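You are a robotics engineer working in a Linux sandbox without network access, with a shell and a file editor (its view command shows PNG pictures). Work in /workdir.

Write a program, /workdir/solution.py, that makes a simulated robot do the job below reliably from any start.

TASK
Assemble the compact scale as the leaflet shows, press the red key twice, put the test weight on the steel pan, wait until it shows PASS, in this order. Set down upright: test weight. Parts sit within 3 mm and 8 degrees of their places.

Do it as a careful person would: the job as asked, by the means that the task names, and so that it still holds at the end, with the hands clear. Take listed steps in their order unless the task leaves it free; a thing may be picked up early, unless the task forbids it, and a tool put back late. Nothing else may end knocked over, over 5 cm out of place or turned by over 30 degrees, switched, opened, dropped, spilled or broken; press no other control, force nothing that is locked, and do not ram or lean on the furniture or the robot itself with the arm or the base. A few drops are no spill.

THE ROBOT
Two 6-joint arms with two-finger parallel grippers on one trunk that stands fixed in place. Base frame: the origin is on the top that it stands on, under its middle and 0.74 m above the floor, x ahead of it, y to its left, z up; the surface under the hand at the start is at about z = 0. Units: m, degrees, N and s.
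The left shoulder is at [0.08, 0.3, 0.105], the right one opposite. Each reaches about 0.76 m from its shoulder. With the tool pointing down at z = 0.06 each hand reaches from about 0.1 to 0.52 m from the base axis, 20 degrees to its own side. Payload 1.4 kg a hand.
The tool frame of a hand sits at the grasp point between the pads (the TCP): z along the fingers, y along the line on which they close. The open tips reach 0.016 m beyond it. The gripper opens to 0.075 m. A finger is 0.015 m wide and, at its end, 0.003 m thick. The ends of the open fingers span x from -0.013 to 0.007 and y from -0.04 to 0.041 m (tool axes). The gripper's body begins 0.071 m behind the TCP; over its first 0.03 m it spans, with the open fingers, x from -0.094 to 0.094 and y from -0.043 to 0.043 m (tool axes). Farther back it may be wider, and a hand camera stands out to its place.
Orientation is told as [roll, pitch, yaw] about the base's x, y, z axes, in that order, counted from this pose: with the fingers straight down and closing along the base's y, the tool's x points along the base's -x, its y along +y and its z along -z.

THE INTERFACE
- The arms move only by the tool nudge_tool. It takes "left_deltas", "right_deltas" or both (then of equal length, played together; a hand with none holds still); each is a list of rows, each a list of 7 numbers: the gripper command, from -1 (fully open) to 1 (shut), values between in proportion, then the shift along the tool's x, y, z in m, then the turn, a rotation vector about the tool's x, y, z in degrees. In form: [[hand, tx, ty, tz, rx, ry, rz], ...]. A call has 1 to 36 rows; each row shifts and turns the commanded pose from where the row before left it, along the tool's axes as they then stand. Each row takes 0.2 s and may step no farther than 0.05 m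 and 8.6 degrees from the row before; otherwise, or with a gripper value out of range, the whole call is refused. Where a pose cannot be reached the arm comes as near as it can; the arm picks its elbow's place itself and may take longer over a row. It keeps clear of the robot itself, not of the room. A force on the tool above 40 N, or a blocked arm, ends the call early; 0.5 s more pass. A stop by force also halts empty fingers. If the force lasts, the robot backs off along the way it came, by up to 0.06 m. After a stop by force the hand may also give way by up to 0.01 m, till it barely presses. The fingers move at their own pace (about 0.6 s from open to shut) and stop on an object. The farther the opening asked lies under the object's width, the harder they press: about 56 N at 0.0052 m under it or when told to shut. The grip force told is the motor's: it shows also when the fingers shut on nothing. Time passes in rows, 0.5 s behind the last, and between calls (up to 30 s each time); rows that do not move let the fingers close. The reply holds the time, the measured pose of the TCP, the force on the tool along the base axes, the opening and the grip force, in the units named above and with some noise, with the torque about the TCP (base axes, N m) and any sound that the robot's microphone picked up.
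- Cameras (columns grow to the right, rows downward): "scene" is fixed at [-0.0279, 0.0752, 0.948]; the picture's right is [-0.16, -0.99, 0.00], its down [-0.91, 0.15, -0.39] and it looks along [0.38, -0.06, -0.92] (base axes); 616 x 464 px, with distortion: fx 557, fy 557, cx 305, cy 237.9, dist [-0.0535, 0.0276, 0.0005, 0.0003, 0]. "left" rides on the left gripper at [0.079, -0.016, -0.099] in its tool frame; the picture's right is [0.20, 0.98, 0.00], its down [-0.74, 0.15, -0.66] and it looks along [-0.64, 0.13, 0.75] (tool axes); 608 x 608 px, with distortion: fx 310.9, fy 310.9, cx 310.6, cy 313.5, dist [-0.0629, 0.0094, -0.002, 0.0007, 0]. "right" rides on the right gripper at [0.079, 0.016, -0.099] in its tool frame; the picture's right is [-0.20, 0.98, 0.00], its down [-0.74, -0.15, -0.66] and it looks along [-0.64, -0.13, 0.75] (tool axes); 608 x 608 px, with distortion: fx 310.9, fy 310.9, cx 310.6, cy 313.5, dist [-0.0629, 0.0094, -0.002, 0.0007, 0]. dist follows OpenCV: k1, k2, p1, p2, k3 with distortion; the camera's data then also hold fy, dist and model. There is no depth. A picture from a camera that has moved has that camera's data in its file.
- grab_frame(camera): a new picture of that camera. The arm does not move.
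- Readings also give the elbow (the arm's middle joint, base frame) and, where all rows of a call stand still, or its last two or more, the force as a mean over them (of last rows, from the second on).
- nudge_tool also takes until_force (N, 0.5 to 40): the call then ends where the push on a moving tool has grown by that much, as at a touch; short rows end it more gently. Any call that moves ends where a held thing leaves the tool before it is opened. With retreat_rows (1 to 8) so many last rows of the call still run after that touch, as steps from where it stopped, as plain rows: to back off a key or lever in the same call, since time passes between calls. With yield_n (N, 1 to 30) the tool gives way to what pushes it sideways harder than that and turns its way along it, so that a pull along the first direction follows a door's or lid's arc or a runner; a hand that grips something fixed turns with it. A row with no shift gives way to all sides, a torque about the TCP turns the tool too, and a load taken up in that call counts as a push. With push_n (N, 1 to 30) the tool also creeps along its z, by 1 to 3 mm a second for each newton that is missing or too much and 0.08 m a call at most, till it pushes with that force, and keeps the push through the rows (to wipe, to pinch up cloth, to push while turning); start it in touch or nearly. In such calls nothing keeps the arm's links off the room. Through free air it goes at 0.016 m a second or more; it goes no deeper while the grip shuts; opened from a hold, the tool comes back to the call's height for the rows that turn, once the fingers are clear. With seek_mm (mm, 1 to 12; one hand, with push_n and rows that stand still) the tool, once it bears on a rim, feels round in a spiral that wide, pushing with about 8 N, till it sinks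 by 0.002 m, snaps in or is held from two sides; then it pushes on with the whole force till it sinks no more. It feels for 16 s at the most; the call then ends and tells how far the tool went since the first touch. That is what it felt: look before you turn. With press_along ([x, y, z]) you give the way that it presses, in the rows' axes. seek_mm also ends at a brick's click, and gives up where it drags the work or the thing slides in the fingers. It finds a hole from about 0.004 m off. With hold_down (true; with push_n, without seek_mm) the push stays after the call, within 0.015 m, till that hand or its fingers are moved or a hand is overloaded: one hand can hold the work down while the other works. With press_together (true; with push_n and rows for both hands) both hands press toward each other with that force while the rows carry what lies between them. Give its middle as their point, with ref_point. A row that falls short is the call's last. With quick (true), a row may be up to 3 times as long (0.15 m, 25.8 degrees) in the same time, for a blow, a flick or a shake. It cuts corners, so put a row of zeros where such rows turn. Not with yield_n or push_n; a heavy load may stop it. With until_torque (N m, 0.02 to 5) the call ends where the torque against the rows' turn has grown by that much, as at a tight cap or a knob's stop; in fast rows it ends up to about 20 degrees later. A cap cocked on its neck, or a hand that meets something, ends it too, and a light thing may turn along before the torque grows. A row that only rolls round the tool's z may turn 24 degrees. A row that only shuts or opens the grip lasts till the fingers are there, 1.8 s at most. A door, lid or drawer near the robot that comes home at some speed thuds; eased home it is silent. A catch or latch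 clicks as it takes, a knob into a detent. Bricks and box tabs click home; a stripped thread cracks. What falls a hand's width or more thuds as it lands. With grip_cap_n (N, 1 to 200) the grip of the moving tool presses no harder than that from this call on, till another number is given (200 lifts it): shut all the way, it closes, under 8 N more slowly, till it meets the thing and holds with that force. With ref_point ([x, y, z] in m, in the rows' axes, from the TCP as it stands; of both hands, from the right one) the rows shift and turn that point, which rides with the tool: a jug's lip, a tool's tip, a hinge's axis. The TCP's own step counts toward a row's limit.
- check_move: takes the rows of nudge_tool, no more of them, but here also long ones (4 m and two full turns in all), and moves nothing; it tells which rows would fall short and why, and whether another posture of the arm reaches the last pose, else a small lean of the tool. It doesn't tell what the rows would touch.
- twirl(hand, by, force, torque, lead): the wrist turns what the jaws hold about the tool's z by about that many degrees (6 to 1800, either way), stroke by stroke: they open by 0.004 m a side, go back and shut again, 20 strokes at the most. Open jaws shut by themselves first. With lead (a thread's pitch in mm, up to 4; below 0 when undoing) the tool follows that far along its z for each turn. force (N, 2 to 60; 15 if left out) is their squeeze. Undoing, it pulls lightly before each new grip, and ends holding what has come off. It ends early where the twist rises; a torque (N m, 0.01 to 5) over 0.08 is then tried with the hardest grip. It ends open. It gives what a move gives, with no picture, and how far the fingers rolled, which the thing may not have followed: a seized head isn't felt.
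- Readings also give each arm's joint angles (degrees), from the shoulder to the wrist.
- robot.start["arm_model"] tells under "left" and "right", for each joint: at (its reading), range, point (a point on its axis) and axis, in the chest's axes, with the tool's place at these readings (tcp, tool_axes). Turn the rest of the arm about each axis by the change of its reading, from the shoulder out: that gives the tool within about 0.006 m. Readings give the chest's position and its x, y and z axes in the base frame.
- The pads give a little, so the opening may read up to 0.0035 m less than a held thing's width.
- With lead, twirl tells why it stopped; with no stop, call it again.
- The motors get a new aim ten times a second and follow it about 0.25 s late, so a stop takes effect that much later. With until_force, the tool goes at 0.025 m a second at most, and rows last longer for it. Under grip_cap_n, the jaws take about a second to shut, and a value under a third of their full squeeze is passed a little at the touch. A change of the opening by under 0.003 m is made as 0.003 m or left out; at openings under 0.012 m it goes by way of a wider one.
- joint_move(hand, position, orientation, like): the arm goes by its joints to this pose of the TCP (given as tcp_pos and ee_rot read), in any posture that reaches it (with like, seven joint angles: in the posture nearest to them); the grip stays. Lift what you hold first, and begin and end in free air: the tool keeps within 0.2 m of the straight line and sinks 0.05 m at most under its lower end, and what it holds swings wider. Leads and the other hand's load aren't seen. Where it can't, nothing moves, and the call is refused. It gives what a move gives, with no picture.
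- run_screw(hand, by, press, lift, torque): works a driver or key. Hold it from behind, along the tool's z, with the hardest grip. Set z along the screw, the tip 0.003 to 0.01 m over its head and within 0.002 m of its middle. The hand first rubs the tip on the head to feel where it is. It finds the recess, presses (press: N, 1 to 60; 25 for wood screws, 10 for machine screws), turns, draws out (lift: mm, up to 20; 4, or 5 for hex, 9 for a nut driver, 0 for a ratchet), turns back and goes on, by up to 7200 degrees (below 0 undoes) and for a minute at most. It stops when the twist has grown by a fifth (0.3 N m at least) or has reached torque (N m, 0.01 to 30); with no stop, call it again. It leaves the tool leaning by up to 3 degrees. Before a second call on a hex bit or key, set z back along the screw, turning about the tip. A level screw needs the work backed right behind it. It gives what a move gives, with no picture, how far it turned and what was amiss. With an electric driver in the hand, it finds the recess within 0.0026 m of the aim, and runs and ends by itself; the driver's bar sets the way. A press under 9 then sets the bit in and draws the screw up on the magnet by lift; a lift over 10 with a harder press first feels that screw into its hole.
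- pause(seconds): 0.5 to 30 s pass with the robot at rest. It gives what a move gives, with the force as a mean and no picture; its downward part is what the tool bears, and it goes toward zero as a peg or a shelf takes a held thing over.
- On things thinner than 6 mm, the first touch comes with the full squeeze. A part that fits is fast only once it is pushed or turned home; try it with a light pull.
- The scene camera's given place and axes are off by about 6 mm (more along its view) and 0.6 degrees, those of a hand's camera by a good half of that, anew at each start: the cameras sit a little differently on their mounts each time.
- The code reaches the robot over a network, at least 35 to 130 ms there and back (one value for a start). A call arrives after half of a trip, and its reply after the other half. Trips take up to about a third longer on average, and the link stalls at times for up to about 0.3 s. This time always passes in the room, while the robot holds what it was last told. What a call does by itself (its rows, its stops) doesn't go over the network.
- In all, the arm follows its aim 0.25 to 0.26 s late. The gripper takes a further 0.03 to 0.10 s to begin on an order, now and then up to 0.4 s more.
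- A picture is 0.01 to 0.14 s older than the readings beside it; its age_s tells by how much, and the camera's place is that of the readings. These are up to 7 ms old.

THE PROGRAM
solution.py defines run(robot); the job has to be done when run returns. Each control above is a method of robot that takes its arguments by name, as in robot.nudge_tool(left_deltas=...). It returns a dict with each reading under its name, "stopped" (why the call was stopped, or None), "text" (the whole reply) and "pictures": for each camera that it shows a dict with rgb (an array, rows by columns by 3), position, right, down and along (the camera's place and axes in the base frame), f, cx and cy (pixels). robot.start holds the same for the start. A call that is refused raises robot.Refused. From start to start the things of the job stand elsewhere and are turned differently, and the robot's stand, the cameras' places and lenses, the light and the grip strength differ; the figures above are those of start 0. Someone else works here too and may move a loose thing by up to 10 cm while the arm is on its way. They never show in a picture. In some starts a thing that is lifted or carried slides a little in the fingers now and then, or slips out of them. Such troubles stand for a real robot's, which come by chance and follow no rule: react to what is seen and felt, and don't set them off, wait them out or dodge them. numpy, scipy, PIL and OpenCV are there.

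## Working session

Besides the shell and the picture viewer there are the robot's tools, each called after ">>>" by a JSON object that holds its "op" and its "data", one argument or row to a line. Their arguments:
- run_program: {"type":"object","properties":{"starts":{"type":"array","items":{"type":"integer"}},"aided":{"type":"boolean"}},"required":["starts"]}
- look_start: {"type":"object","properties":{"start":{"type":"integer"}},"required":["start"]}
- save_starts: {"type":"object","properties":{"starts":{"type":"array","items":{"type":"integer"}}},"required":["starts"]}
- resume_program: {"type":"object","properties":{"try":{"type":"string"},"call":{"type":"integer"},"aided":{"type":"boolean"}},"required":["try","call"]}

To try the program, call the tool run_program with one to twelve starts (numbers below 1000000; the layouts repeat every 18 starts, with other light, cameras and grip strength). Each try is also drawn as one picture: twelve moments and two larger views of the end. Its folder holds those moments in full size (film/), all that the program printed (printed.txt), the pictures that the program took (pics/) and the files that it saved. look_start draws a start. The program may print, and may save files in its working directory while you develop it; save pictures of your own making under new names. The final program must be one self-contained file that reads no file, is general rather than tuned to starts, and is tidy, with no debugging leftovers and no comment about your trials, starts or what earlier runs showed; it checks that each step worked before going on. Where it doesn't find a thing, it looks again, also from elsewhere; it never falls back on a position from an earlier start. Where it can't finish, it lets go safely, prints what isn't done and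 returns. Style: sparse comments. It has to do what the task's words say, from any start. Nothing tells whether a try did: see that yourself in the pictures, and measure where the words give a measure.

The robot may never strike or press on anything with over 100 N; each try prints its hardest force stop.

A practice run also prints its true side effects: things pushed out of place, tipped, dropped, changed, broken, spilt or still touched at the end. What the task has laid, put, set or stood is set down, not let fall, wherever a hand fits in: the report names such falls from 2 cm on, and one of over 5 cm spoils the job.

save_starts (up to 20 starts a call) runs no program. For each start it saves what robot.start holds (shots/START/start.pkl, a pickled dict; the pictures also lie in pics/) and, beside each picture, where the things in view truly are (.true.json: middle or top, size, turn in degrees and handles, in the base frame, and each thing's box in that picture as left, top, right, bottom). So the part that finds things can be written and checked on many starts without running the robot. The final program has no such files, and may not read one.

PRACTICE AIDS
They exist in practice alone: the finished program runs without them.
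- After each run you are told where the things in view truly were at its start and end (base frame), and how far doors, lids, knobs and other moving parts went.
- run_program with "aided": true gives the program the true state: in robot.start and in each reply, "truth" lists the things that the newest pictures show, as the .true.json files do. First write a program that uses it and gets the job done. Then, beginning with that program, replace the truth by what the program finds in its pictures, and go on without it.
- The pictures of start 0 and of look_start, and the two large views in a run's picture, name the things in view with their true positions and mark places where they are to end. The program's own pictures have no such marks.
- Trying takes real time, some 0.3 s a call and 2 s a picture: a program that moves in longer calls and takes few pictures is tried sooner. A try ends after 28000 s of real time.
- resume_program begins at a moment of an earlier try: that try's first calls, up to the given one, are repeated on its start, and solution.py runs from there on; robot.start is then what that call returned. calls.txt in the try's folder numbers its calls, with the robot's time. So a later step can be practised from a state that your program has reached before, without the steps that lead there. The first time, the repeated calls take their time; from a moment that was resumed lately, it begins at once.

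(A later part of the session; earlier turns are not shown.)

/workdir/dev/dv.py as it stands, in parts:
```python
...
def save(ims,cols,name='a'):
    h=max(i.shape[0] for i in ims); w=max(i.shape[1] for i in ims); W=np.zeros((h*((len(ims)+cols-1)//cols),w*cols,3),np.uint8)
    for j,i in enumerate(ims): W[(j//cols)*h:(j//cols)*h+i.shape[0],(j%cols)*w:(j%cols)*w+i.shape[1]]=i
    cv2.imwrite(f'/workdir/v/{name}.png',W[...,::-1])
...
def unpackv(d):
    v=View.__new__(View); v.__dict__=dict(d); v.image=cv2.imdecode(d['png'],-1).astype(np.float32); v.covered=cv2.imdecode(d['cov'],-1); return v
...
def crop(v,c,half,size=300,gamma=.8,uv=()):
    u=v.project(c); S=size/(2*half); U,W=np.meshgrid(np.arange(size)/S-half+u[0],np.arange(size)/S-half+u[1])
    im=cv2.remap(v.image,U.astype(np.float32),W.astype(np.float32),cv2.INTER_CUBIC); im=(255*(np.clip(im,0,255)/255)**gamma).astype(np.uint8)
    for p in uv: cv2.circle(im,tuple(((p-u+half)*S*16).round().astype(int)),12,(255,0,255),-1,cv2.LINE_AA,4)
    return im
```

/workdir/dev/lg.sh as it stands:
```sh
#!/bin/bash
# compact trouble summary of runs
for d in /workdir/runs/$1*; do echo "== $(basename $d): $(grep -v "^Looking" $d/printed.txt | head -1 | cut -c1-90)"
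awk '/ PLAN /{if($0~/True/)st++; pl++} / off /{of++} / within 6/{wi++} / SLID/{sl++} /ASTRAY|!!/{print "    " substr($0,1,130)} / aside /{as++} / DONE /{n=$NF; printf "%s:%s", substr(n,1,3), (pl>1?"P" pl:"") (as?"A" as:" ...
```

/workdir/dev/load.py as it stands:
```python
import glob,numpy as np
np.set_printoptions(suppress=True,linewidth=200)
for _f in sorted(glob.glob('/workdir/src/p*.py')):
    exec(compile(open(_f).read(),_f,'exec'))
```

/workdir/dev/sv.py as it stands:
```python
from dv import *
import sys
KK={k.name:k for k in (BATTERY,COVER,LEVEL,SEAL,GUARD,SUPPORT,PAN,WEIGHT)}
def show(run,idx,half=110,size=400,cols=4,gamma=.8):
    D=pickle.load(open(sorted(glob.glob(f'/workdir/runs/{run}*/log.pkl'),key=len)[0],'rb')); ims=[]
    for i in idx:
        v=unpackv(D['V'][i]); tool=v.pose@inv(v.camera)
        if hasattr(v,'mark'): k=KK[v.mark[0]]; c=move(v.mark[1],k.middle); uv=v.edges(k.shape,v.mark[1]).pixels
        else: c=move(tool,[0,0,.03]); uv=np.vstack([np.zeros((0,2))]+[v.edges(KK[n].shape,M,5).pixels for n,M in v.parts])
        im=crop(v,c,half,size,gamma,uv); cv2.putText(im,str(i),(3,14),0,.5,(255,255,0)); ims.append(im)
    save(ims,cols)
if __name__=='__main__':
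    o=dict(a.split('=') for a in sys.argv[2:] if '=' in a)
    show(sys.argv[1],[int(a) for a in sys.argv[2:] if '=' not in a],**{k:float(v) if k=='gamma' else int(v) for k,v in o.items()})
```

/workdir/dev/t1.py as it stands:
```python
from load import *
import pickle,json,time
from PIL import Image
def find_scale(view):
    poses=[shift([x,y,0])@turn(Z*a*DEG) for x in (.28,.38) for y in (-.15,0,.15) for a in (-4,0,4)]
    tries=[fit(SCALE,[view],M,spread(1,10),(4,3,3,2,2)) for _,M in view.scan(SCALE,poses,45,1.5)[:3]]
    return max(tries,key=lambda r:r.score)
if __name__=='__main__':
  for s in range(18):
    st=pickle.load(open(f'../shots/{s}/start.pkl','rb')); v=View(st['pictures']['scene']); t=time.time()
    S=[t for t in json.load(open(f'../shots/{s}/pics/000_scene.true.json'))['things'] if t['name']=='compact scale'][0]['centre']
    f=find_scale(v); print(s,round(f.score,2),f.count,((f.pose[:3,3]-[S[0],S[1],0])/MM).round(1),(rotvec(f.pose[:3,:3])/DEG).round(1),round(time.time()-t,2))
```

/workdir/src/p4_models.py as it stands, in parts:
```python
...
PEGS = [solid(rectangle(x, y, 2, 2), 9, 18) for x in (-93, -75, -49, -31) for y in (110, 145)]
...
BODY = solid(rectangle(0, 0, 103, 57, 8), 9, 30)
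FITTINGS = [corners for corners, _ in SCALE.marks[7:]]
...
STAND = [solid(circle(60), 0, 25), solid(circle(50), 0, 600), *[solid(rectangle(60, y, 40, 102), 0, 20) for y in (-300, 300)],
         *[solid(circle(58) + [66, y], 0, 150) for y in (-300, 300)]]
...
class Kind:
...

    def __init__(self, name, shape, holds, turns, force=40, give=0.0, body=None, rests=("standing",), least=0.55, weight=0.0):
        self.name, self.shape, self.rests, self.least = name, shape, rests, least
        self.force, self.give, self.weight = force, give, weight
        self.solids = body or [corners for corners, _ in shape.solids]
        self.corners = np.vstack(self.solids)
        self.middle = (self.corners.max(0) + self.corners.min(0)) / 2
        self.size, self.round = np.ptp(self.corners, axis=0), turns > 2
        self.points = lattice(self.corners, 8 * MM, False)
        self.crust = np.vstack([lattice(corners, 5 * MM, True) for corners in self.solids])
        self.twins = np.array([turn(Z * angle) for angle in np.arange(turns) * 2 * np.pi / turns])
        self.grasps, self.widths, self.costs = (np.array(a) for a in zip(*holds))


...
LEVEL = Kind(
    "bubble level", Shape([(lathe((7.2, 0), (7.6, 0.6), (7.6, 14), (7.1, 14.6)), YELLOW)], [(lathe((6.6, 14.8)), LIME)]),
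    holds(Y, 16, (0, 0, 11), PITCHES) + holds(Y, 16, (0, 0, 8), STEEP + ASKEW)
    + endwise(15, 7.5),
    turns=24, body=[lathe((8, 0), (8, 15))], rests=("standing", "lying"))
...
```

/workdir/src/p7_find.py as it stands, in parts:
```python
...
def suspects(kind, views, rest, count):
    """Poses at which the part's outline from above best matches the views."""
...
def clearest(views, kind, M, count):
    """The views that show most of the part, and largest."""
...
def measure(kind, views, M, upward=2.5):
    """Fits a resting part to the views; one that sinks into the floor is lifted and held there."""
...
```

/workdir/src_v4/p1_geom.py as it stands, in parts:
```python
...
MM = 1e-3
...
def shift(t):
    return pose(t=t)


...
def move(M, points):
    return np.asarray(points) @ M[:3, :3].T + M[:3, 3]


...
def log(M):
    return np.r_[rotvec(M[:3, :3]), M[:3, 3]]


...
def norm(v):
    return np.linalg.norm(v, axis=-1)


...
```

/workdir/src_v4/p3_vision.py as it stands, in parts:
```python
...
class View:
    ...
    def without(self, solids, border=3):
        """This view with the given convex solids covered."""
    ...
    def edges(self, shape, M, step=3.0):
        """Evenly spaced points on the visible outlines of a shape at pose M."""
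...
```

>>> {"op": "run_program", "data": {
  "starts": [6,18,20,25,29,30,31,32,33,34,35],
  "aided": true
}}

```text
start 6: the program ran to its end; ended at 790 s after 599 calls; force stops 0; side effects: none; picture: runs/031_start6/film.png
truly, at the start (base frame, m): dust seal middle [0.287, -0.088, 0.014], turned 73.0 degrees; steel pan middle [0.402, -0.116, 0.014], turned -18.0 degrees; pan guard middle [0.389, -0.236, 0.018], turned -16.0 degrees; penlight battery middle [0.172, 0.057, 0.013], turned -6.0 degrees; penlight battery middle [0.25, 0.184, 0.016], turned -166.0 degrees; battery cover middle [0.436, 0.15, 0.018], turned -105.0 degrees; bubble level middle [0.169, 0.097, 0.008], turned -88.0 degrees; pan support middle [0.17, -0.24, 0.009], turned 46.0 degrees; red key middle [0.255, -0.032, 0.031], slid to -0.0 (shut 0.0, open 0.002); test weight middle [0.281, -0.175, 0.042], turned 73.0 degrees; steel pan top [0.402, -0.116, 0.019], turned -18.0 degrees; compact scale middle [0.318, 0.002, 0.03], turned -90.0 degrees; grey key middle [0.232, -0.032, 0.031], slid to -0.0 (shut 0.0, open 0.002); scale job board middle [0.318, 0.002, 0.012], turned -90.0 degrees; leaflet middle [0.578, 0.002, 0.133], turned -90.0 degrees
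truly, at the end (base frame, m): steel pan middle [0.314, 0.003, 0.05], turned -90.0 degrees; pan guard middle [0.315, 0.002, 0.038], turned -89.0 degrees; battery cover middle [0.386, 0.003, 0.038], turned 90.0 degrees; bubble level middle [0.296, -0.04, 0.032], turned -162.0 degrees; red key middle [0.255, -0.032, 0.031], slid to -0.0 (shut 0.0, open 0.002); test weight middle [0.315, 0.004, 0.088], turned 99.0 degrees; steel pan top [0.314, 0.003, 0.055], turned -90.0 degrees; compact scale middle [0.318, 0.002, 0.03], turned -90.0 degrees; grey key middle [0.232, -0.032, 0.031], slid to -0.0 (shut 0.0, open 0.002); scale job board middle [0.318, 0.002, 0.012], turned -90.0 degrees; leaflet middle [0.578, 0.002, 0.133], turned -90.0 degrees
truly, parts that move: red key slides from 0 (shut) to 2 (open) mm: -0 at the start, -0 to 1.5 on the way, -0 at the end; grey key slides from 0 (shut) to 2 (open) mm: -0 at the start, -0 to -0 on the way, -0 at the end
The scale is assembled and shows PASS.
calls 599 views 148 t 790.0 real 1306

start 18: the program ran to its end; ended at 717 s after 498 calls; force stops 0; side effects: none; picture: runs/031_start18/film.png
truly, at the start (base frame, m): dust seal middle [0.294, 0.112, 0.014], turned -132.0 degrees; steel pan middle [0.475, -0.143, 0.014], turned 24.0 degrees; pan guard middle [0.366, -0.26, 0.018], turned 0.0 degrees; penlight battery middle [0.276, 0.171, 0.016], turned 159.0 degrees; penlight battery middle [0.367, 0.162, 0.016], turned -155.0 degrees; battery cover middle [0.48, 0.168, 0.018], turned 166.0 degrees; bubble level middle [0.241, 0.227, 0.017], turned 112.0 degrees; pan support middle [0.303, -0.123, 0.019], turned -90.0 degrees; red key middle [0.305, -0.032, 0.031], slid to -0.0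 (shut 0.0, open 0.002); test weight middle [0.184, -0.187, 0.019], turned -88.0 degrees; steel pan top [0.475, -0.143, 0.019], turned 24.0 degrees; compact scale middle [0.368, 0.002, 0.03], turned -90.0 degrees; grey key middle [0.282, -0.032, 0.031], slid to -0.0 (shut 0.0, open 0.002); scale job board middle [0.368, 0.002, 0.012], turned -90.0 degrees; leaflet middle [0.628, 0.002, 0.133], turned -90.0 degrees
truly, at the end (base frame, m): dust seal middle [0.364, 0.003, 0.034], turned -44.0 degrees; steel pan middle [0.364, 0.003, 0.05], turned -90.0 degrees; pan guard middle [0.364, 0.002, 0.038], turned 90.0 degrees; battery cover middle [0.436, 0.002, 0.038], turned 90.0 degrees; bubble level middle [0.346, -0.039, 0.032], turned -52.0 degrees; pan support middle [0.364, 0.003, 0.046], turned -90.0 degrees; red key middle [0.305, -0.031, 0.031], slid to -0.0 (shut 0.0, open 0.002); test weight middle [0.365, 0.003, 0.088], turned -106.0 degrees; steel pan top [0.364, 0.003, 0.055], turned -90.0 degrees; compact scale middle [0.368, 0.003, 0.03], turned -90.0 degrees; grey key middle [0.282, -0.031, 0.031], slid to -0.0 (shut 0.0, open 0.002); scale job board middle [0.368, 0.002, 0.012], turned -90.0 degrees; leaflet middle [0.628, 0.002, 0.133], turned -90.0 degrees
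truly, parts that move: red key slides from 0 (shut) to 2 (open) mm: -0 at the start, -0 to 1.5 on the way, -0 at the end; grey key slides from 0 (shut) to 2 (open) mm: -0 at the start, -0 to -0 on the way, -0 at the end
The scale is assembled and shows PASS.
calls 498 views 127 t 716.8 real 1155

start 20: the program ran to its end; ended at 582 s after 409 calls; force stops 0; side effects: none; picture: runs/031_start20/film.png
truly, at the start (base frame, m): dust seal middle [0.358, 0.211, 0.014], turned 103.0 degrees; steel pan middle [0.413, -0.173, 0.014], turned -90.0 degrees; pan guard middle [0.464, -0.296, 0.018], turned -134.0 degrees; penlight battery middle [0.177, -0.016, 0.007], turned 143.0 degrees; penlight battery middle [0.268, 0.26, 0.007], turned 34.0 degrees; battery cover middle [0.392, 0.133, 0.018], turned -165.0 degrees; bubble level middle [0.224, 0.145, 0.008], turned -81.0 degrees; pan support middle [0.247, -0.277, 0.016], turned 144.0 degrees; red key middle [0.305, -0.082, 0.031], slid to -0.0 (shut 0.0, open 0.002); test weight middle [0.335, -0.286, 0.042], turned -171.0 degrees; steel pan top [0.413, -0.173, 0.019], turned -90.0 degrees; compact scale middle [0.368, -0.048, 0.03], turned -90.0 degrees; grey key middle [0.282, -0.082, 0.031], slid to -0.0 (shut 0.0, open 0.002); scale job board middle [0.368, -0.048, 0.012], turned -90.0 degrees; leaflet middle [0.628, -0.048, 0.133], turned -90.0 degrees; duster middle [0.618, 0.652, 0.021], its own corners [[0.557, 0.625, 0.001], [0.523, 0.701, 0.004], [0.632, 0.601, 0.042], [0.673, 0.568, 0.001]], 21% lying open
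truly, at the end (base frame, m): dust seal middle [0.364, -0.048, 0.034], turned -92.0 degrees; steel pan middle [0.364, -0.048, 0.05], turned -90.0 degrees; pan guard middle [0.364, -0.048, 0.038], turned -90.0 degrees; battery cover middle [0.436, -0.048, 0.038], turned 90.0 degrees; bubble level middle [0.346, -0.09, 0.032], turned -19.0 degrees; red key middle [0.305, -0.082, 0.031], slid to -0.0 (shut 0.0, open 0.002); test weight middle [0.363, -0.049, 0.088], turned 163.0 degrees; steel pan top [0.364, -0.048, 0.055], turned -90.0 degrees; compact scale middle [0.368, -0.048, 0.03], turned -90.0 degrees; grey key middle [0.282, -0.082, 0.031], slid to -0.0 (shut 0.0, open 0.002); scale job board middle [0.368, -0.048, 0.012], turned -90.0 degrees; leaflet middle [0.628, -0.048, 0.133], turned -90.0 degrees
truly, parts that move: red key slides from 0 (shut) to 2 (open) mm: -0 at the start, -0 to 1.5 on the way, -0 at the end; grey key slides from 0 (shut) to 2 (open) mm: -0 at the start, -0 to -0 on the way, -0 at the end
The scale is assembled and shows PASS.
calls 409 views 108 t 582.3 real 895

start 25: the program ran to its end; ended at 745 s after 528 calls; force stops 0; side effects: none; picture: runs/031_start25/film.png
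truly, at the start (base frame, m): dust seal middle [0.293, 0.218, 0.011], turned -74.0 degrees; steel pan middle [0.413, -0.173, 0.014], turned -90.0 degrees; pan guard middle [0.462, -0.261, 0.018], turned -143.0 degrees; penlight battery middle [0.32, 0.14, 0.016], turned 127.0 degrees; penlight battery middle [0.287, 0.283, 0.007], turned -39.0 degrees; battery cover middle [0.448, 0.203, 0.018], turned 172.0 degrees; bubble level middle [0.243, 0.087, 0.017], turned -23.0 degrees; pan support middle [0.376, -0.275, 0.016], turned 3.0 degrees; red key middle [0.305, -0.082, 0.031], slid to -0.0 (shut 0.0, open 0.002); test weight middle [0.237, -0.287, 0.042], turned 14.0 degrees; steel pan top [0.413, -0.173, 0.019], turned -90.0 degrees; compact scale middle [0.368, -0.048, 0.03], turned -90.0 degrees; grey key middle [0.282, -0.082, 0.031], slid to -0.0 (shut 0.0, open 0.002); scale job board middle [0.368, -0.048, 0.012], turned -90.0 degrees; leaflet middle [0.628, -0.048, 0.133], turned -90.0 degrees; duster middle [0.618, 0.652, 0.021], its own corners [[0.557, 0.625, 0.001], [0.523, 0.701, 0.004], [0.632, 0.601, 0.042], [0.673, 0.568, 0.001]], 21% lying open
truly, at the end (base frame, m): dust seal middle [0.364, -0.048, 0.034], turned 104.0 degrees; steel pan middle [0.363, -0.048, 0.05], turned -90.0 degrees; pan guard middle [0.364, -0.048, 0.038], turned -90.0 degrees; battery cover middle [0.436, -0.048, 0.038], turned 90.0 degrees; bubble level middle [0.346, -0.09, 0.032], turned -99.0 degrees; pan support middle [0.364, -0.048, 0.046], turned 90.0 degrees; red key middle [0.305, -0.082, 0.031], slid to -0.0 (shut 0.0, open 0.002); test weight middle [0.365, -0.048, 0.088], turned 176.0 degrees; steel pan top [0.363, -0.048, 0.055], turned -90.0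 degrees; compact scale middle [0.368, -0.048, 0.03], turned -90.0 degrees; grey key middle [0.282, -0.082, 0.031], slid to -0.0 (shut 0.0, open 0.002); scale job board middle [0.368, -0.048, 0.012], turned -90.0 degrees; leaflet middle [0.628, -0.048, 0.133], turned -90.0 degrees; duster middle [0.618, 0.652, 0.021], its own corners [[0.557, 0.625, 0.001], [0.523, 0.701, 0.004], [0.632, 0.601, 0.042], [0.673, 0.568, 0.001]], 21% lying open
truly, parts that move: red key slides from 0 (shut) to 2 (open) mm: -0 at the start, -0 to 1.5 on the way, -0 at the end; grey key slides from 0 (shut) to 2 (open) mm: -0 at the start, -0 to -0 on the way, -0 at the end
Looking again: the battery is not where it was.
The scale is assembled and shows PASS.
calls 528 views 135 t 745.4 real 1126

start 29: the program ran to its end; ended at 745 s after 544 calls; force stops 0; side effects: none; picture: runs/031_start29/film.png
truly, at the start (base frame, m): dust seal middle [0.242, 0.105, 0.014], turned 110.0 degrees; steel pan middle [0.449, -0.16, 0.014], turned -78.0 degrees; pan guard middle [0.38, -0.317, 0.016], turned 77.0 degrees; penlight battery middle [0.2, -0.091, 0.007], turned -99.0 degrees; penlight battery middle [0.31, 0.205, 0.016], turned 18.0 degrees; battery cover middle [0.478, 0.081, 0.018], turned -173.0 degrees; bubble level middle [0.38, 0.06, 0.017], turned -55.0 degrees; pan support middle [0.376, 0.159, 0.016], turned -172.0 degrees; red key middle [0.305, -0.082, 0.031], slid to -0.0 (shut 0.0, open 0.002); test weight middle [0.263, -0.301, 0.042], turned 76.0 degrees; steel pan top [0.449, -0.16, 0.019], turned -78.0 degrees; compact scale middle [0.368, -0.048, 0.03], turned -90.0 degrees; grey key middle [0.282, -0.082, 0.031], slid to -0.0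 (shut 0.0, open 0.002); scale job board middle [0.368, -0.048, 0.012], turned -90.0 degrees; leaflet middle [0.628, -0.048, 0.133], turned -90.0 degrees; duster middle [0.618, 0.652, 0.021], its own corners [[0.557, 0.625, 0.001], [0.523, 0.701, 0.004], [0.632, 0.601, 0.042], [0.673, 0.568, 0.001]], 21% lying open
truly, at the end (base frame, m): dust seal middle [0.364, -0.048, 0.034], turned -66.0 degrees; steel pan middle [0.364, -0.048, 0.05], turned -90.0 degrees; pan guard middle [0.364, -0.048, 0.038], turned 90.0 degrees; battery cover middle [0.436, -0.048, 0.038], turned 89.0 degrees; bubble level middle [0.346, -0.09, 0.032], turned -98.0 degrees; pan support middle [0.364, -0.048, 0.046], turned -90.0 degrees; red key middle [0.305, -0.082, 0.031], slid to -0.0 (shut 0.0, open 0.002); test weight middle [0.363, -0.048, 0.088], turned -144.0 degrees; steel pan top [0.364, -0.048, 0.055], turned -90.0 degrees; compact scale middle [0.368, -0.048, 0.03], turned -90.0 degrees; grey key middle [0.282, -0.082, 0.031], slid to -0.0 (shut 0.0, open 0.002); scale job board middle [0.368, -0.048, 0.012], turned -90.0 degrees; leaflet middle [0.628, -0.048, 0.133], turned -90.0 degrees; duster middle [0.618, 0.652, 0.021], its own corners [[0.557, 0.625, 0.001], [0.523, 0.701, 0.004], [0.632, 0.601, 0.042], [0.673, 0.568, 0.001]], 21% lying open
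truly, parts that move: red key slides from 0 (shut) to 2 (open) mm: -0 at the start, -0 to 1.5 on the way, -0 at the end; grey key slides from 0 (shut) to 2 (open) mm: -0 at the start, -0 to -0 on the way, -0 at the end
The scale is assembled and shows PASS.
calls 544 views 145 t 745.1 real 1093

start 30: the program ran to its end; ended at 687 s after 487 calls; force stops 0; side effects: none; picture: runs/031_start30/film.png
truly, at the start (base frame, m): dust seal middle [0.18, 0.233, 0.013], turned -91.0 degrees; steel pan middle [0.406, -0.139, 0.014], turned 151.0 degrees; pan guard middle [0.415, -0.259, 0.017], turned 120.0 degrees; penlight battery middle [0.175, 0.015, 0.014], turned 160.0 degrees; penlight battery middle [0.185, 0.091, 0.016], turned -159.0 degrees; battery cover middle [0.422, 0.124, 0.018], turned -4.0 degrees; bubble level middle [0.279, 0.179, 0.017], turned 178.0 degrees; pan support middle [0.186, -0.106, 0.016], turned -59.0 degrees; red key middle [0.255, -0.032, 0.031], slid to -0.0 (shut 0.0, open 0.002); test weight middle [0.281, -0.186, 0.042], turned 34.0 degrees; steel pan top [0.406, -0.139, 0.019], turned 151.0 degrees; compact scale middle [0.318, 0.002, 0.03], turned -90.0 degrees; leaflet middle [0.573, 0.04, 0.133], turned -91.0 degrees; scale job board middle [0.318, 0.002, 0.012], turned -90.0 degrees; grey key middle [0.232, -0.032, 0.031], slid to -0.0 (shut 0.0, open 0.002); duster middle [0.568, 0.702, 0.021], its own corners [[0.507, 0.675, 0.001], [0.473, 0.751, 0.004], [0.582, 0.651, 0.042], [0.623, 0.618, 0.001]], 21% lying open
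truly, at the end (base frame, m): steel pan middle [0.314, 0.002, 0.05], turned 90.0 degrees; pan guard middle [0.314, 0.002, 0.038], turned 90.0 degrees; battery cover middle [0.386, 0.002, 0.038], turned -90.0 degrees; bubble level middle [0.296, -0.04, 0.032], turned 149.0 degrees; red key middle [0.255, -0.032, 0.031], slid to -0.0 (shut 0.0, open 0.002); test weight middle [0.313, 0.004, 0.088], turned -75.0 degrees; steel pan top [0.314, 0.002, 0.055], turned 90.0 degrees; compact scale middle [0.318, 0.002, 0.03], turned -90.0 degrees; leaflet middle [0.573, 0.04, 0.133], turned -91.0 degrees; grey key middle [0.232, -0.032, 0.031], slid to -0.0 (shut 0.0, open 0.002); scale job board middle [0.318, 0.002, 0.012], turned -90.0 degrees; duster middle [0.568, 0.702, 0.021], its own corners [[0.507, 0.675, 0.001], [0.473, 0.751, 0.004], [0.582, 0.651, 0.042], [0.623, 0.618, 0.001]], 21% lying open
truly, parts that move: red key slides from 0 (shut) to 2 (open) mm: -0 at the start, -0 to 1.5 on the way, -0 at the end; grey key slides from 0 (shut) to 2 (open) mm: -0 at the start, -0 to -0 on the way, -0 at the end
The scale is assembled and shows PASS.
calls 487 views 124 t 687.1 real 1007

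start 31: the program ran to its end; ended at 737 s after 537 calls; force stops 0; side effects: none; picture: runs/031_start31/film.png
truly, at the start (base frame, m): dust seal middle [0.18, 0.134, 0.012], turned 101.0 degrees; steel pan middle [0.37, -0.081, 0.014], turned 77.0 degrees; pan guard middle [0.392, -0.186, 0.018], turned 64.0 degrees; penlight battery middle [0.204, 0.293, 0.016], turned -67.0 degrees; penlight battery middle [0.278, 0.182, 0.016], turned -90.0 degrees; battery cover middle [0.404, 0.225, 0.018], turned -36.0 degrees; bubble level middle [0.32, 0.161, 0.017], turned -29.0 degrees; pan support middle [0.276, -0.101, 0.016], turned 88.0 degrees; red key middle [0.255, 0.018, 0.031], slid to -0.0 (shut 0.0, open 0.002); test weight middle [0.238, -0.165, 0.042], turned -123.0 degrees; steel pan top [0.37, -0.081, 0.019], turned 77.0 degrees; compact scale middle [0.318, 0.052, 0.03], turned -90.0 degrees; leaflet middle [0.584, 0.089, 0.133], turned -91.0 degrees; scale job board middle [0.318, 0.052, 0.012], turned -90.0 degrees; grey key middle [0.232, 0.018, 0.031], slid to -0.0 (shut 0.0, open 0.002)
truly, at the end (base frame, m): steel pan middle [0.314, 0.053, 0.05], turned 90.0 degrees; pan guard middle [0.315, 0.052, 0.038], turned 90.0 degrees; battery cover middle [0.387, 0.052, 0.038], turned -91.0 degrees; bubble level middle [0.296, 0.01, 0.032], turned 90.0 degrees; red key middle [0.255, 0.019, 0.031], slid to -0.0 (shut 0.0, open 0.002); test weight middle [0.315, 0.053, 0.088], turned 160.0 degrees; steel pan top [0.314, 0.053, 0.055], turned 90.0 degrees; compact scale middle [0.319, 0.053, 0.03], turned -90.0 degrees; leaflet middle [0.584, 0.089, 0.133], turned -91.0 degrees; scale job board middle [0.318, 0.052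, 0.012], turned -90.0 degrees; grey key middle [0.232, 0.019, 0.031], slid to -0.0 (shut 0.0, open 0.002)
truly, parts that move: red key slides from 0 (shut) to 2 (open) mm: -0 at the start, -0 to 1.5 on the way, -0 at the end; grey key slides from 0 (shut) to 2 (open) mm: -0 at the start, -0 to -0 on the way, -0 at the end
Looking again: the pan support is not where it was.
The scale is assembled and shows PASS.
calls 537 views 144 t 736.8 real 1090

start 32: the program ran to its end; ended at 759 s after 540 calls; force stops 0; side effects: none; picture: runs/031_start32/film.png
truly, at the start (base frame, m): dust seal middle [0.335, 0.021, 0.014], turned 56.0 degrees; steel pan middle [0.47, 0.027, 0.014], turned 6.0 degrees; pan guard middle [0.456, -0.336, 0.018], turned -10.0 degrees; penlight battery middle [0.308, -0.195, 0.016], turned 37.0 degrees; penlight battery middle [0.279, 0.16, 0.016], turned 110.0 degrees; battery cover middle [0.474, 0.133, 0.018], turned -112.0 degrees; bubble level middle [0.262, -0.206, 0.017], turned 88.0 degrees; pan support middle [0.322, -0.273, 0.016], turned -154.0 degrees; red key middle [0.305, -0.132, 0.031], slid to -0.0 (shut 0.0, open 0.002); test weight middle [0.239, -0.291, 0.042], turned -99.0 degrees; steel pan top [0.47, 0.027, 0.019], turned 6.0 degrees; compact scale middle [0.368, -0.098, 0.03], turned -90.0 degrees; grey key middle [0.282, -0.132, 0.031], slid to -0.0 (shut 0.0, open 0.002); scale job board middle [0.368, -0.098, 0.012], turned -90.0 degrees; leaflet middle [0.628, -0.098, 0.133], turned -90.0 degrees; duster middle [0.618, 0.602, 0.021], its own corners [[0.557, 0.575, 0.001], [0.523, 0.651, 0.004], [0.632, 0.551, 0.042], [0.673, 0.518, 0.001]], 21% lying open
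truly, at the end (base frame, m): steel pan middle [0.364, -0.098, 0.05], turned 90.0 degrees; pan guard middle [0.364, -0.098, 0.038], turned -90.0 degrees; battery cover middle [0.436, -0.098, 0.038], turned 90.0 degrees; bubble level middle [0.346, -0.14, 0.032], turned 78.0 degrees; red key middle [0.305, -0.132, 0.031], slid to -0.0 (shut 0.0, open 0.002); test weight middle [0.365, -0.098, 0.088], turned 70.0 degrees; steel pan top [0.364, -0.098, 0.055], turned 90.0 degrees; compact scale middle [0.368, -0.098, 0.03], turned -90.0 degrees; grey key middle [0.282, -0.132, 0.031], slid to -0.0 (shut 0.0, open 0.002); scale job board middle [0.368, -0.098, 0.012], turned -90.0 degrees; leaflet middle [0.628, -0.098, 0.133], turned -90.0 degrees; duster middle [0.618, 0.602, 0.021], its own corners [[0.557, 0.575, 0.001], [0.523, 0.651, 0.004], [0.632, 0.551, 0.042], [0.673, 0.518, 0.001]], 21% lying open
truly, parts that move: red key slides from 0 (shut) to 2 (open) mm: -0 at the start, -0 to 1.5 on the way, -0 at the end; grey key slides from 0 (shut) to 2 (open) mm: -0 at the start, -0 to -0 on the way, -0 at the end
Looking again: the bubble level is not where it was.
The scale is assembled and shows PASS.
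calls 540 views 142 t 758.6 real 1170

start 33: the program ran to its end; ended at 268 s after 133 calls; force stops 0; side effects: none; picture: runs/031_start33/film.png
truly, at the start (base frame, m): dust seal middle [0.238, 0.201, 0.014], turned -127.0 degrees; steel pan middle [0.389, -0.15, 0.014], turned 87.0 degrees; pan guard middle [0.415, -0.318, 0.016], turned -88.0 degrees; penlight battery middle [0.234, -0.046, 0.016], turned 69.0 degrees; penlight battery middle [0.236, 0.077, 0.016], turned 162.0 degrees; battery cover middle [0.445, 0.143, 0.018], turned -22.0 degrees; bubble level middle [0.361, 0.069, 0.017], turned -163.0 degrees; pan support middle [0.221, -0.263, 0.009], turned 179.0 degrees; red key middle [0.305, -0.082, 0.031], slid to -0.0 (shut 0.0, open 0.002); test weight middle [0.321, -0.222, 0.042], turned -50.0 degrees; steel pan top [0.389, -0.15, 0.019], turned 87.0 degrees; compact scale middle [0.368, -0.048, 0.03], turned -90.0 degrees; grey key middle [0.282, -0.082, 0.031], slid to -0.0 (shut 0.0, open 0.002); scale job board middle [0.368, -0.048, 0.012], turned -90.0 degrees; leaflet middle [0.618, -0.087, 0.133], turned -90.0 degrees; duster middle [0.618, 0.652, 0.021], its own corners [[0.557, 0.625, 0.001], [0.523, 0.701, 0.004], [0.632, 0.601, 0.042], [0.673, 0.568, 0.001]], 21% lying open
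truly, at the end (base frame, m): dust seal middle [0.238, 0.201, 0.014], turned -127.0 degrees; steel pan middle [0.389, -0.15, 0.014], turned 87.0 degrees; pan guard middle [0.415, -0.318, 0.016], turned -88.0 degrees; penlight battery middle [0.234, -0.046, 0.016], turned 69.0 degrees; penlight battery middle [0.236, 0.077, 0.016], turned 162.0 degrees; battery cover middle [0.445, 0.143, 0.018], turned -22.0 degrees; bubble level middle [0.361, 0.069, 0.017], turned -163.0 degrees; pan support middle [0.221, -0.263, 0.009], turned 179.0 degrees; red key middle [0.305, -0.082, 0.031], slid to -0.0 (shut 0.0, open 0.002); test weight middle [0.321, -0.222, 0.042], turned -50.0 degrees; steel pan top [0.389, -0.15, 0.019], turned 87.0 degrees; compact scale middle [0.368, -0.048, 0.03], turned -90.0 degrees; grey key middle [0.282, -0.082, 0.031], slid to -0.0 (shut 0.0, open 0.002); scale job board middle [0.368, -0.048, 0.012], turned -90.0 degrees; leaflet middle [0.618, -0.087, 0.133], turned -90.0 degrees; duster middle [0.618, 0.652, 0.021], its own corners [[0.557, 0.625, 0.001], [0.523, 0.701, 0.004], [0.632, 0.601, 0.042], [0.673, 0.568, 0.001]], 21% lying open
truly, parts that move: red key slides from 0 (shut) to 2 (open) mm: -0 at the start, -0 to -0 on the way, -0 at the end; grey key slides from 0 (shut) to 2 (open) mm: -0 at the start, -0 to -0 on the way, -0 at the end
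Stopped: the bubble level cannot be found. Not done: find the parts; fit the battery; fit the battery; fit the battery cover; fit the bubble level; fit the dust seal; fit the pan guard; fit the pan support; fit the steel pan; press the red key; press the red key again; put the test weight on the pan; wait for PASS.
calls 133 views 40 t 268.2 real 614

start 34: the program ran to its end; ended at 771 s after 559 calls; force stops 0; side effects: none; picture: runs/031_start34/film.png
truly, at the start (base frame, m): dust seal middle [0.247, 0.229, 0.014], turned -173.0 degrees; steel pan middle [0.339, -0.146, 0.014], turned 167.0 degrees; pan guard middle [0.419, -0.262, 0.017], turned -10.0 degrees; penlight battery middle [0.178, 0.121, 0.015], turned -5.0 degrees; penlight battery middle [0.308, 0.103, 0.016], turned 89.0 degrees; battery cover middle [0.402, 0.127, 0.018], turned 117.0 degrees; bubble level middle [0.235, 0.081, 0.017], turned 174.0 degrees; pan support middle [0.251, -0.213, 0.016], turned -12.0 degrees; red key middle [0.255, -0.032, 0.031], slid to -0.0 (shut 0.0, open 0.002); test weight middle [0.123, -0.132, 0.019], turned -91.0 degrees; steel pan top [0.339, -0.146, 0.019], turned 167.0 degrees; compact scale middle [0.318, 0.002, 0.03], turned -90.0 degrees; scale job board middle [0.318, 0.002, 0.012], turned -90.0 degrees; grey key middle [0.232, -0.032, 0.031], slid to -0.0 (shut 0.0, open 0.002); leaflet middle [0.586, 0.014, 0.133], turned -90.0 degrees; duster middle [0.568, 0.702, 0.021], its own corners [[0.507, 0.675, 0.001], [0.473, 0.751, 0.004], [0.582, 0.651, 0.042], [0.623, 0.618, 0.001]], 21% lying open
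truly, at the end (base frame, m): steel pan middle [0.314, 0.002, 0.05], turned 90.0 degrees; pan guard middle [0.314, 0.002, 0.038], turned 90.0 degrees; battery cover middle [0.386, 0.002, 0.038], turned 90.0 degrees; bubble level middle [0.296, -0.04, 0.032], turned -96.0 degrees; red key middle [0.255, -0.032, 0.031], slid to -0.0 (shut 0.0, open 0.002); test weight middle [0.314, 0.002, 0.088], turned -170.0 degrees; steel pan top [0.314, 0.002, 0.055], turned 90.0 degrees; compact scale middle [0.318, 0.002, 0.03], turned -90.0 degrees; scale job board middle [0.318, 0.002, 0.012], turned -90.0 degrees; grey key middle [0.232, -0.032, 0.031], slid to -0.0 (shut 0.0, open 0.002); leaflet middle [0.586, 0.014, 0.133], turned -90.0 degrees; duster middle [0.568, 0.702, 0.021], its own corners [[0.507, 0.675, 0.001], [0.473, 0.751, 0.004], [0.582, 0.651, 0.042], [0.623, 0.618, 0.001]], 21% lying open
truly, parts that move: red key slides from 0 (shut) to 2 (open) mm: -0 at the start, -0 to 1.5 on the way, -0 at the end; grey key slides from 0 (shut) to 2 (open) mm: -0 at the start, -0 to -0 on the way, -0 at the end
Looking again: the battery is not where it was.
The scale is assembled and shows PASS.
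calls 559 views 145 t 770.6 real 1157

start 35: the program ran to its end; ended at 663 s after 481 calls; force stops 0; side effects: none; picture: runs/031_start35/film.png
truly, at the start (base frame, m): dust seal middle [0.285, 0.252, 0.014], turned -4.0 degrees; steel pan middle [0.413, -0.123, 0.014], turned -90.0 degrees; pan guard middle [0.395, -0.231, 0.018], turned -163.0 degrees; penlight battery middle [0.307, 0.199, 0.016], turned -174.0 degrees; penlight battery middle [0.236, 0.163, 0.016], turned 4.0 degrees; battery cover middle [0.429, 0.12, 0.018], turned -177.0 degrees; bubble level middle [0.239, -0.089, 0.017], turned 13.0 degrees; pan support middle [0.32, -0.115, 0.016], turned 157.0 degrees; red key middle [0.305, -0.032, 0.031], slid to -0.0 (shut 0.0, open 0.002); test weight middle [0.252, 0.102, 0.042], turned 130.0 degrees; steel pan top [0.413, -0.123, 0.019], turned -90.0 degrees; compact scale middle [0.368, 0.002, 0.03], turned -90.0 degrees; grey key middle [0.282, -0.032, 0.031], slid to -0.0 (shut 0.0, open 0.002); scale job board middle [0.368, 0.002, 0.012], turned -90.0 degrees; leaflet middle [0.634, 0.006, 0.133], turned -90.0 degrees
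truly, at the end (base frame, m): steel pan middle [0.364, 0.002, 0.05], turned -90.0 degrees; pan guard middle [0.363, 0.002, 0.038], turned 90.0 degrees; battery cover middle [0.436, 0.002, 0.038], turned 90.0 degrees; bubble level middle [0.346, -0.04, 0.032], turned -46.0 degrees; red key middle [0.305, -0.032, 0.031], slid to -0.0 (shut 0.0, open 0.002); test weight middle [0.364, 0.004, 0.088], turned -36.0 degrees; steel pan top [0.364, 0.002, 0.055], turned -90.0 degrees; compact scale middle [0.368, 0.002, 0.03], turned -90.0 degrees; grey key middle [0.282, -0.032, 0.031], slid to -0.0 (shut 0.0, open 0.002); scale job board middle [0.368, 0.002, 0.012], turned -90.0 degrees; leaflet middle [0.634, 0.006, 0.133], turned -90.0 degrees
truly, parts that move: red key slides from 0 (shut) to 2 (open) mm: -0 at the start, -0 to 1.5 on the way, -0 at the end; grey key slides from 0 (shut) to 2 (open) mm: -0 at the start, -0 to -0 on the way, -0 at the end
The scale is assembled and shows PASS.
calls 481 views 122 t 662.9 real 1011
```

```bash
cd /workdir && bash dev/lg.sh 031 && grep -v " cal " runs/031_start33/log.txt | cut -c1-120; cat dev/d3.py; cat dev/dv.py | tail -15
```

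```text
== 031_start18: The scale is assembled and shows PASS.
bat:P2A1 bat:P2A1 cov: lev: sea: gua:o3 sup: pan: wei:P2A1  | rest P0 A0 o0 w0 S0
== 031_start20: The scale is assembled and shows PASS.
bat: bat: cov: lev: sea: gua: sup: pan: wei:o3  | rest P0 A0 o0 w0 S0
== 031_start25: The scale is assembled and shows PASS.
    c72 v21 ASTRAY the battery is not where it was
bat:o3w2 bat:P2A1 cov:o7w4 lev: sea: gua: sup: pan: wei:  | rest P0 A0 o0 w0 S0
== 031_start29: The scale is assembled and shows PASS.
bat:o3w2 bat: cov:P2A1o6w2 lev: sea: gua: sup:o6w6 pan: wei:P2A1o6  | rest P0 A0 o0 w0 S0
== 031_start30: The scale is assembled and shows PASS.
bat: bat: cov: lev: sea:P3A1w2 gua: sup: pan: wei:  | rest P0 A0 o0 w0 S0
== 031_start31: The scale is assembled and shows PASS.
bat: bat: cov: lev: sea:o4 gua:     c283 v76 ASTRAY the pan support is not where it was
sup:P2A1o12w8 pan: wei:  | rest P0 A0 o0 w0 S0
== 031_start32: The scale is assembled and shows PASS.
bat: bat:P2A1 cov:o9w4     c241 v60 ASTRAY the bubble level is not where it was
lev: sea: gua: sup:o4w4 pan: wei:  | rest P0 A0 o0 w0 S0
== 031_start33: Stopped: the bubble level cannot be found. Not done: find the parts; fit the battery; fit 
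 | rest P A o w S
== 031_start34: The scale is assembled and shows PASS.
bat:     c107 v29 ASTRAY the battery is not where it was
bat:P2A1o3 cov: lev: sea: gua: sup: pan: wei:P3A2o8  | rest P0 A0 o0 w0 S0
== 031_start35: The scale is assembled and shows PASS.
bat: bat:P2A1 cov: lev: sea: gua: sup: pan: wei:P2A1o6S1  | rest P0 A0 o0 w0 S0
== 031_start6: The scale is assembled and shows PASS.
bat: bat:P2A1 cov:o4w4 lev:P2A1 sea:P2o5w3 gua: sup:P11A1 pan:o4w2 wei:  | rest P0 A0 o0 w0 S0
c62 v19 found battery 0.93 err[0.1 0.0 0.7] tilt 0
c62 v19 found battery 0.88 err[-0.1 -0.1 0.6] tilt 0
c62 v19 found pan guard 0.93 err[0.8 -0.5 0.4] tilt 13
c62 v19 found dust seal 0.77 err[-0.3 0.5 -0.5] tilt 0
c62 v19 found pan support 0.72 err[-0.2 -0.6 0.7] tilt 12
c62 v19 found battery cover 0.99 err[0.3 0.2 -0.2] tilt 0
c62 v19 found steel pan 0.99 err[0.3 0.0 -0.8] tilt 0
c62 v19 found bubble level None None
c62 v19 found test weight 0.79 err[0.1 -0.1 1.3] tilt 0
c96 v29 found bubble level None None
c131 v39 found bubble level None None
from sv import *
import sys
def datasets(pats):
    for r in pats:
        for f in sorted(glob.glob(f'/workdir/runs/{r}/log.pkl')):
            D=pickle.load(open(f,'rb')); D['name']=f.split('/')[-2]
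            if 'things' in D: V=[unpackv(d) for d in D['V'] if d['tag']!='close']; T=D['things']
            else:
                V=[unpackv(d) for d in D['V'][:20]]; T=[t for v in V[::-1] for t in (v.truth or [])]
            yield D,V,T
if __name__=='__main__':
  for D,V,T in datasets(sys.argv[1:]):
    clutter=[BODY,*FITTINGS,*PEGS,*[move(D['base'],c) for c in STAND]]; sol=[]; t0=time.time(); print(D['name'],end=': ')
    for k in sorted([s.kind for s in ASSEMBLY+[WEIGHING]],key=Job.ORDER.index):
        r=detect(k,[v.without(clutter+sol,1) for v in V])
        if r is None: print(k.name,'NONE',end=' | '); continue
        c=move(r.pose,k.middle); sol+=[move(r.pose,s) for s in k.solids]
        ts=[t for t in T if t['name'].endswith(k.name)]
        e=min([norm(t['centre']-D['S']-c) for t in ts])/MM if ts else -1
        print(f"{k.name.split()[-1][:3]} {r.score:.2f} {e:.1f}",end=' | ')
    print(round(time.time()-t0),flush=True)
def packv(v,**k):
    d={a:b for a,b in v.__dict__.items() if a not in('arm','image','covered')}; d['side']=v.arm.side; d['camera']=v.arm.camera
    d['png']=cv2.imencode('.png',v.image.astype(np.uint8))[1]; d['cov']=cv2.imencode('.png',v.covered)[1]; d.update(k); return d
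def unpackv(d):
    v=View.__new__(View); v.__dict__=dict(d); v.image=cv2.imdecode(d['png'],-1).astype(np.float32); v.covered=cv2.imdecode(d['cov'],-1); return v
import glob
def dataset(runs=('009_start0','010_start*')):
    for r in runs:
        for f in sorted(glob.glob(f'/workdir/runs/{r}/log.pkl')):
            D=pickle.load(open(f,'rb')); D['name']=f.split('/')[-2]; yield D
def crop(v,c,half,size=300,gamma=.8,uv=()):
    u=v.project(c); S=size/(2*half); U,W=np.meshgrid(np.arange(size)/S-half+u[0],np.arange(size)/S-half+u[1])
    im=cv2.remap(v.image,U.astype(np.float32),W.astype(np.float32),cv2.INTER_CUBIC); im=(255*(np.clip(im,0,255)/255)**gamma).astype(np.uint8)
    for p in uv: cv2.circle(im,tuple(((p-u+half)*S*16).round().astype(int)),12,(255,0,255),-1,cv2.LINE_AA,4)
    return im
```

```bash
cd /workdir/dev && cat > l1.py <<'E'
from d3 import *
D=pickle.load(open('/workdir/runs/031_start33/log.pkl','rb')); V=[unpackv(d) for d in D['V']]
c=np.array([.361,.069,.017])-D['S']; M=shift(c-LEVEL.middle); print(c)
clutter=[BODY,*FITTINGS,*PEGS,*[move(D['base'],s) for s in STAND]]
sol=[move(P,s) for n,P in V[-1].parts for s in KK[n].solids]
W=[v.without(clutter+sol,1) for v in V]
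cl=clearest(W,LEVEL,M,8); f=measure(LEVEL,cl[:4],M); print(f.score,f.count,(move(f.pose,LEVEL.middle)-c)/MM)
for n in (20,30,40):
    S=suspects(LEVEL,W[:n],'standing',30); print([ (move(s,LEVEL.middle)[:2]/MM).round().tolist() for s in S[:12]], [k for k,s in enumerate(S) if norm(move(s,LEVEL.middle)[:2]-c[:2])<.008])
save([crop(v,c,40,300,.8,v.edges(LEVEL.shape,f.pose).pixels) for v in cl],4)
E
python3 l1.py
```

```text
[-0.007  0.117  0.017]
0.5294117647058824 144 [ 0.83737989  0.34989422 -0.45508654]
[[-6.0, 118.0], [122.0, -254.0], [124.0, 252.0], [-128.0, 154.0], [-126.0, -254.0], [74.0, 252.0], [-128.0, 170.0], [-128.0, 204.0], [-126.0, 40.0], [-126.0, 94.0], [32.0, 252.0], [-26.0, 252.0]] [0]
[[-6.0, 118.0], [124.0, -254.0], [124.0, 254.0], [-128.0, -254.0], [-130.0, 20.0], [-128.0, 154.0], [66.0, 254.0], [-128.0, 204.0], [32.0, 254.0], [122.0, 216.0], [-82.0, -254.0], [-126.0, 40.0]] [0]
[[-6.0, 118.0], [124.0, -254.0], [124.0, 254.0], [-128.0, -254.0], [-130.0, 20.0], [-128.0, 154.0], [-112.0, 254.0], [66.0, 254.0], [32.0, 254.0], [-72.0, 254.0], [-24.0, 254.0], [-128.0, 204.0]] [0]
```

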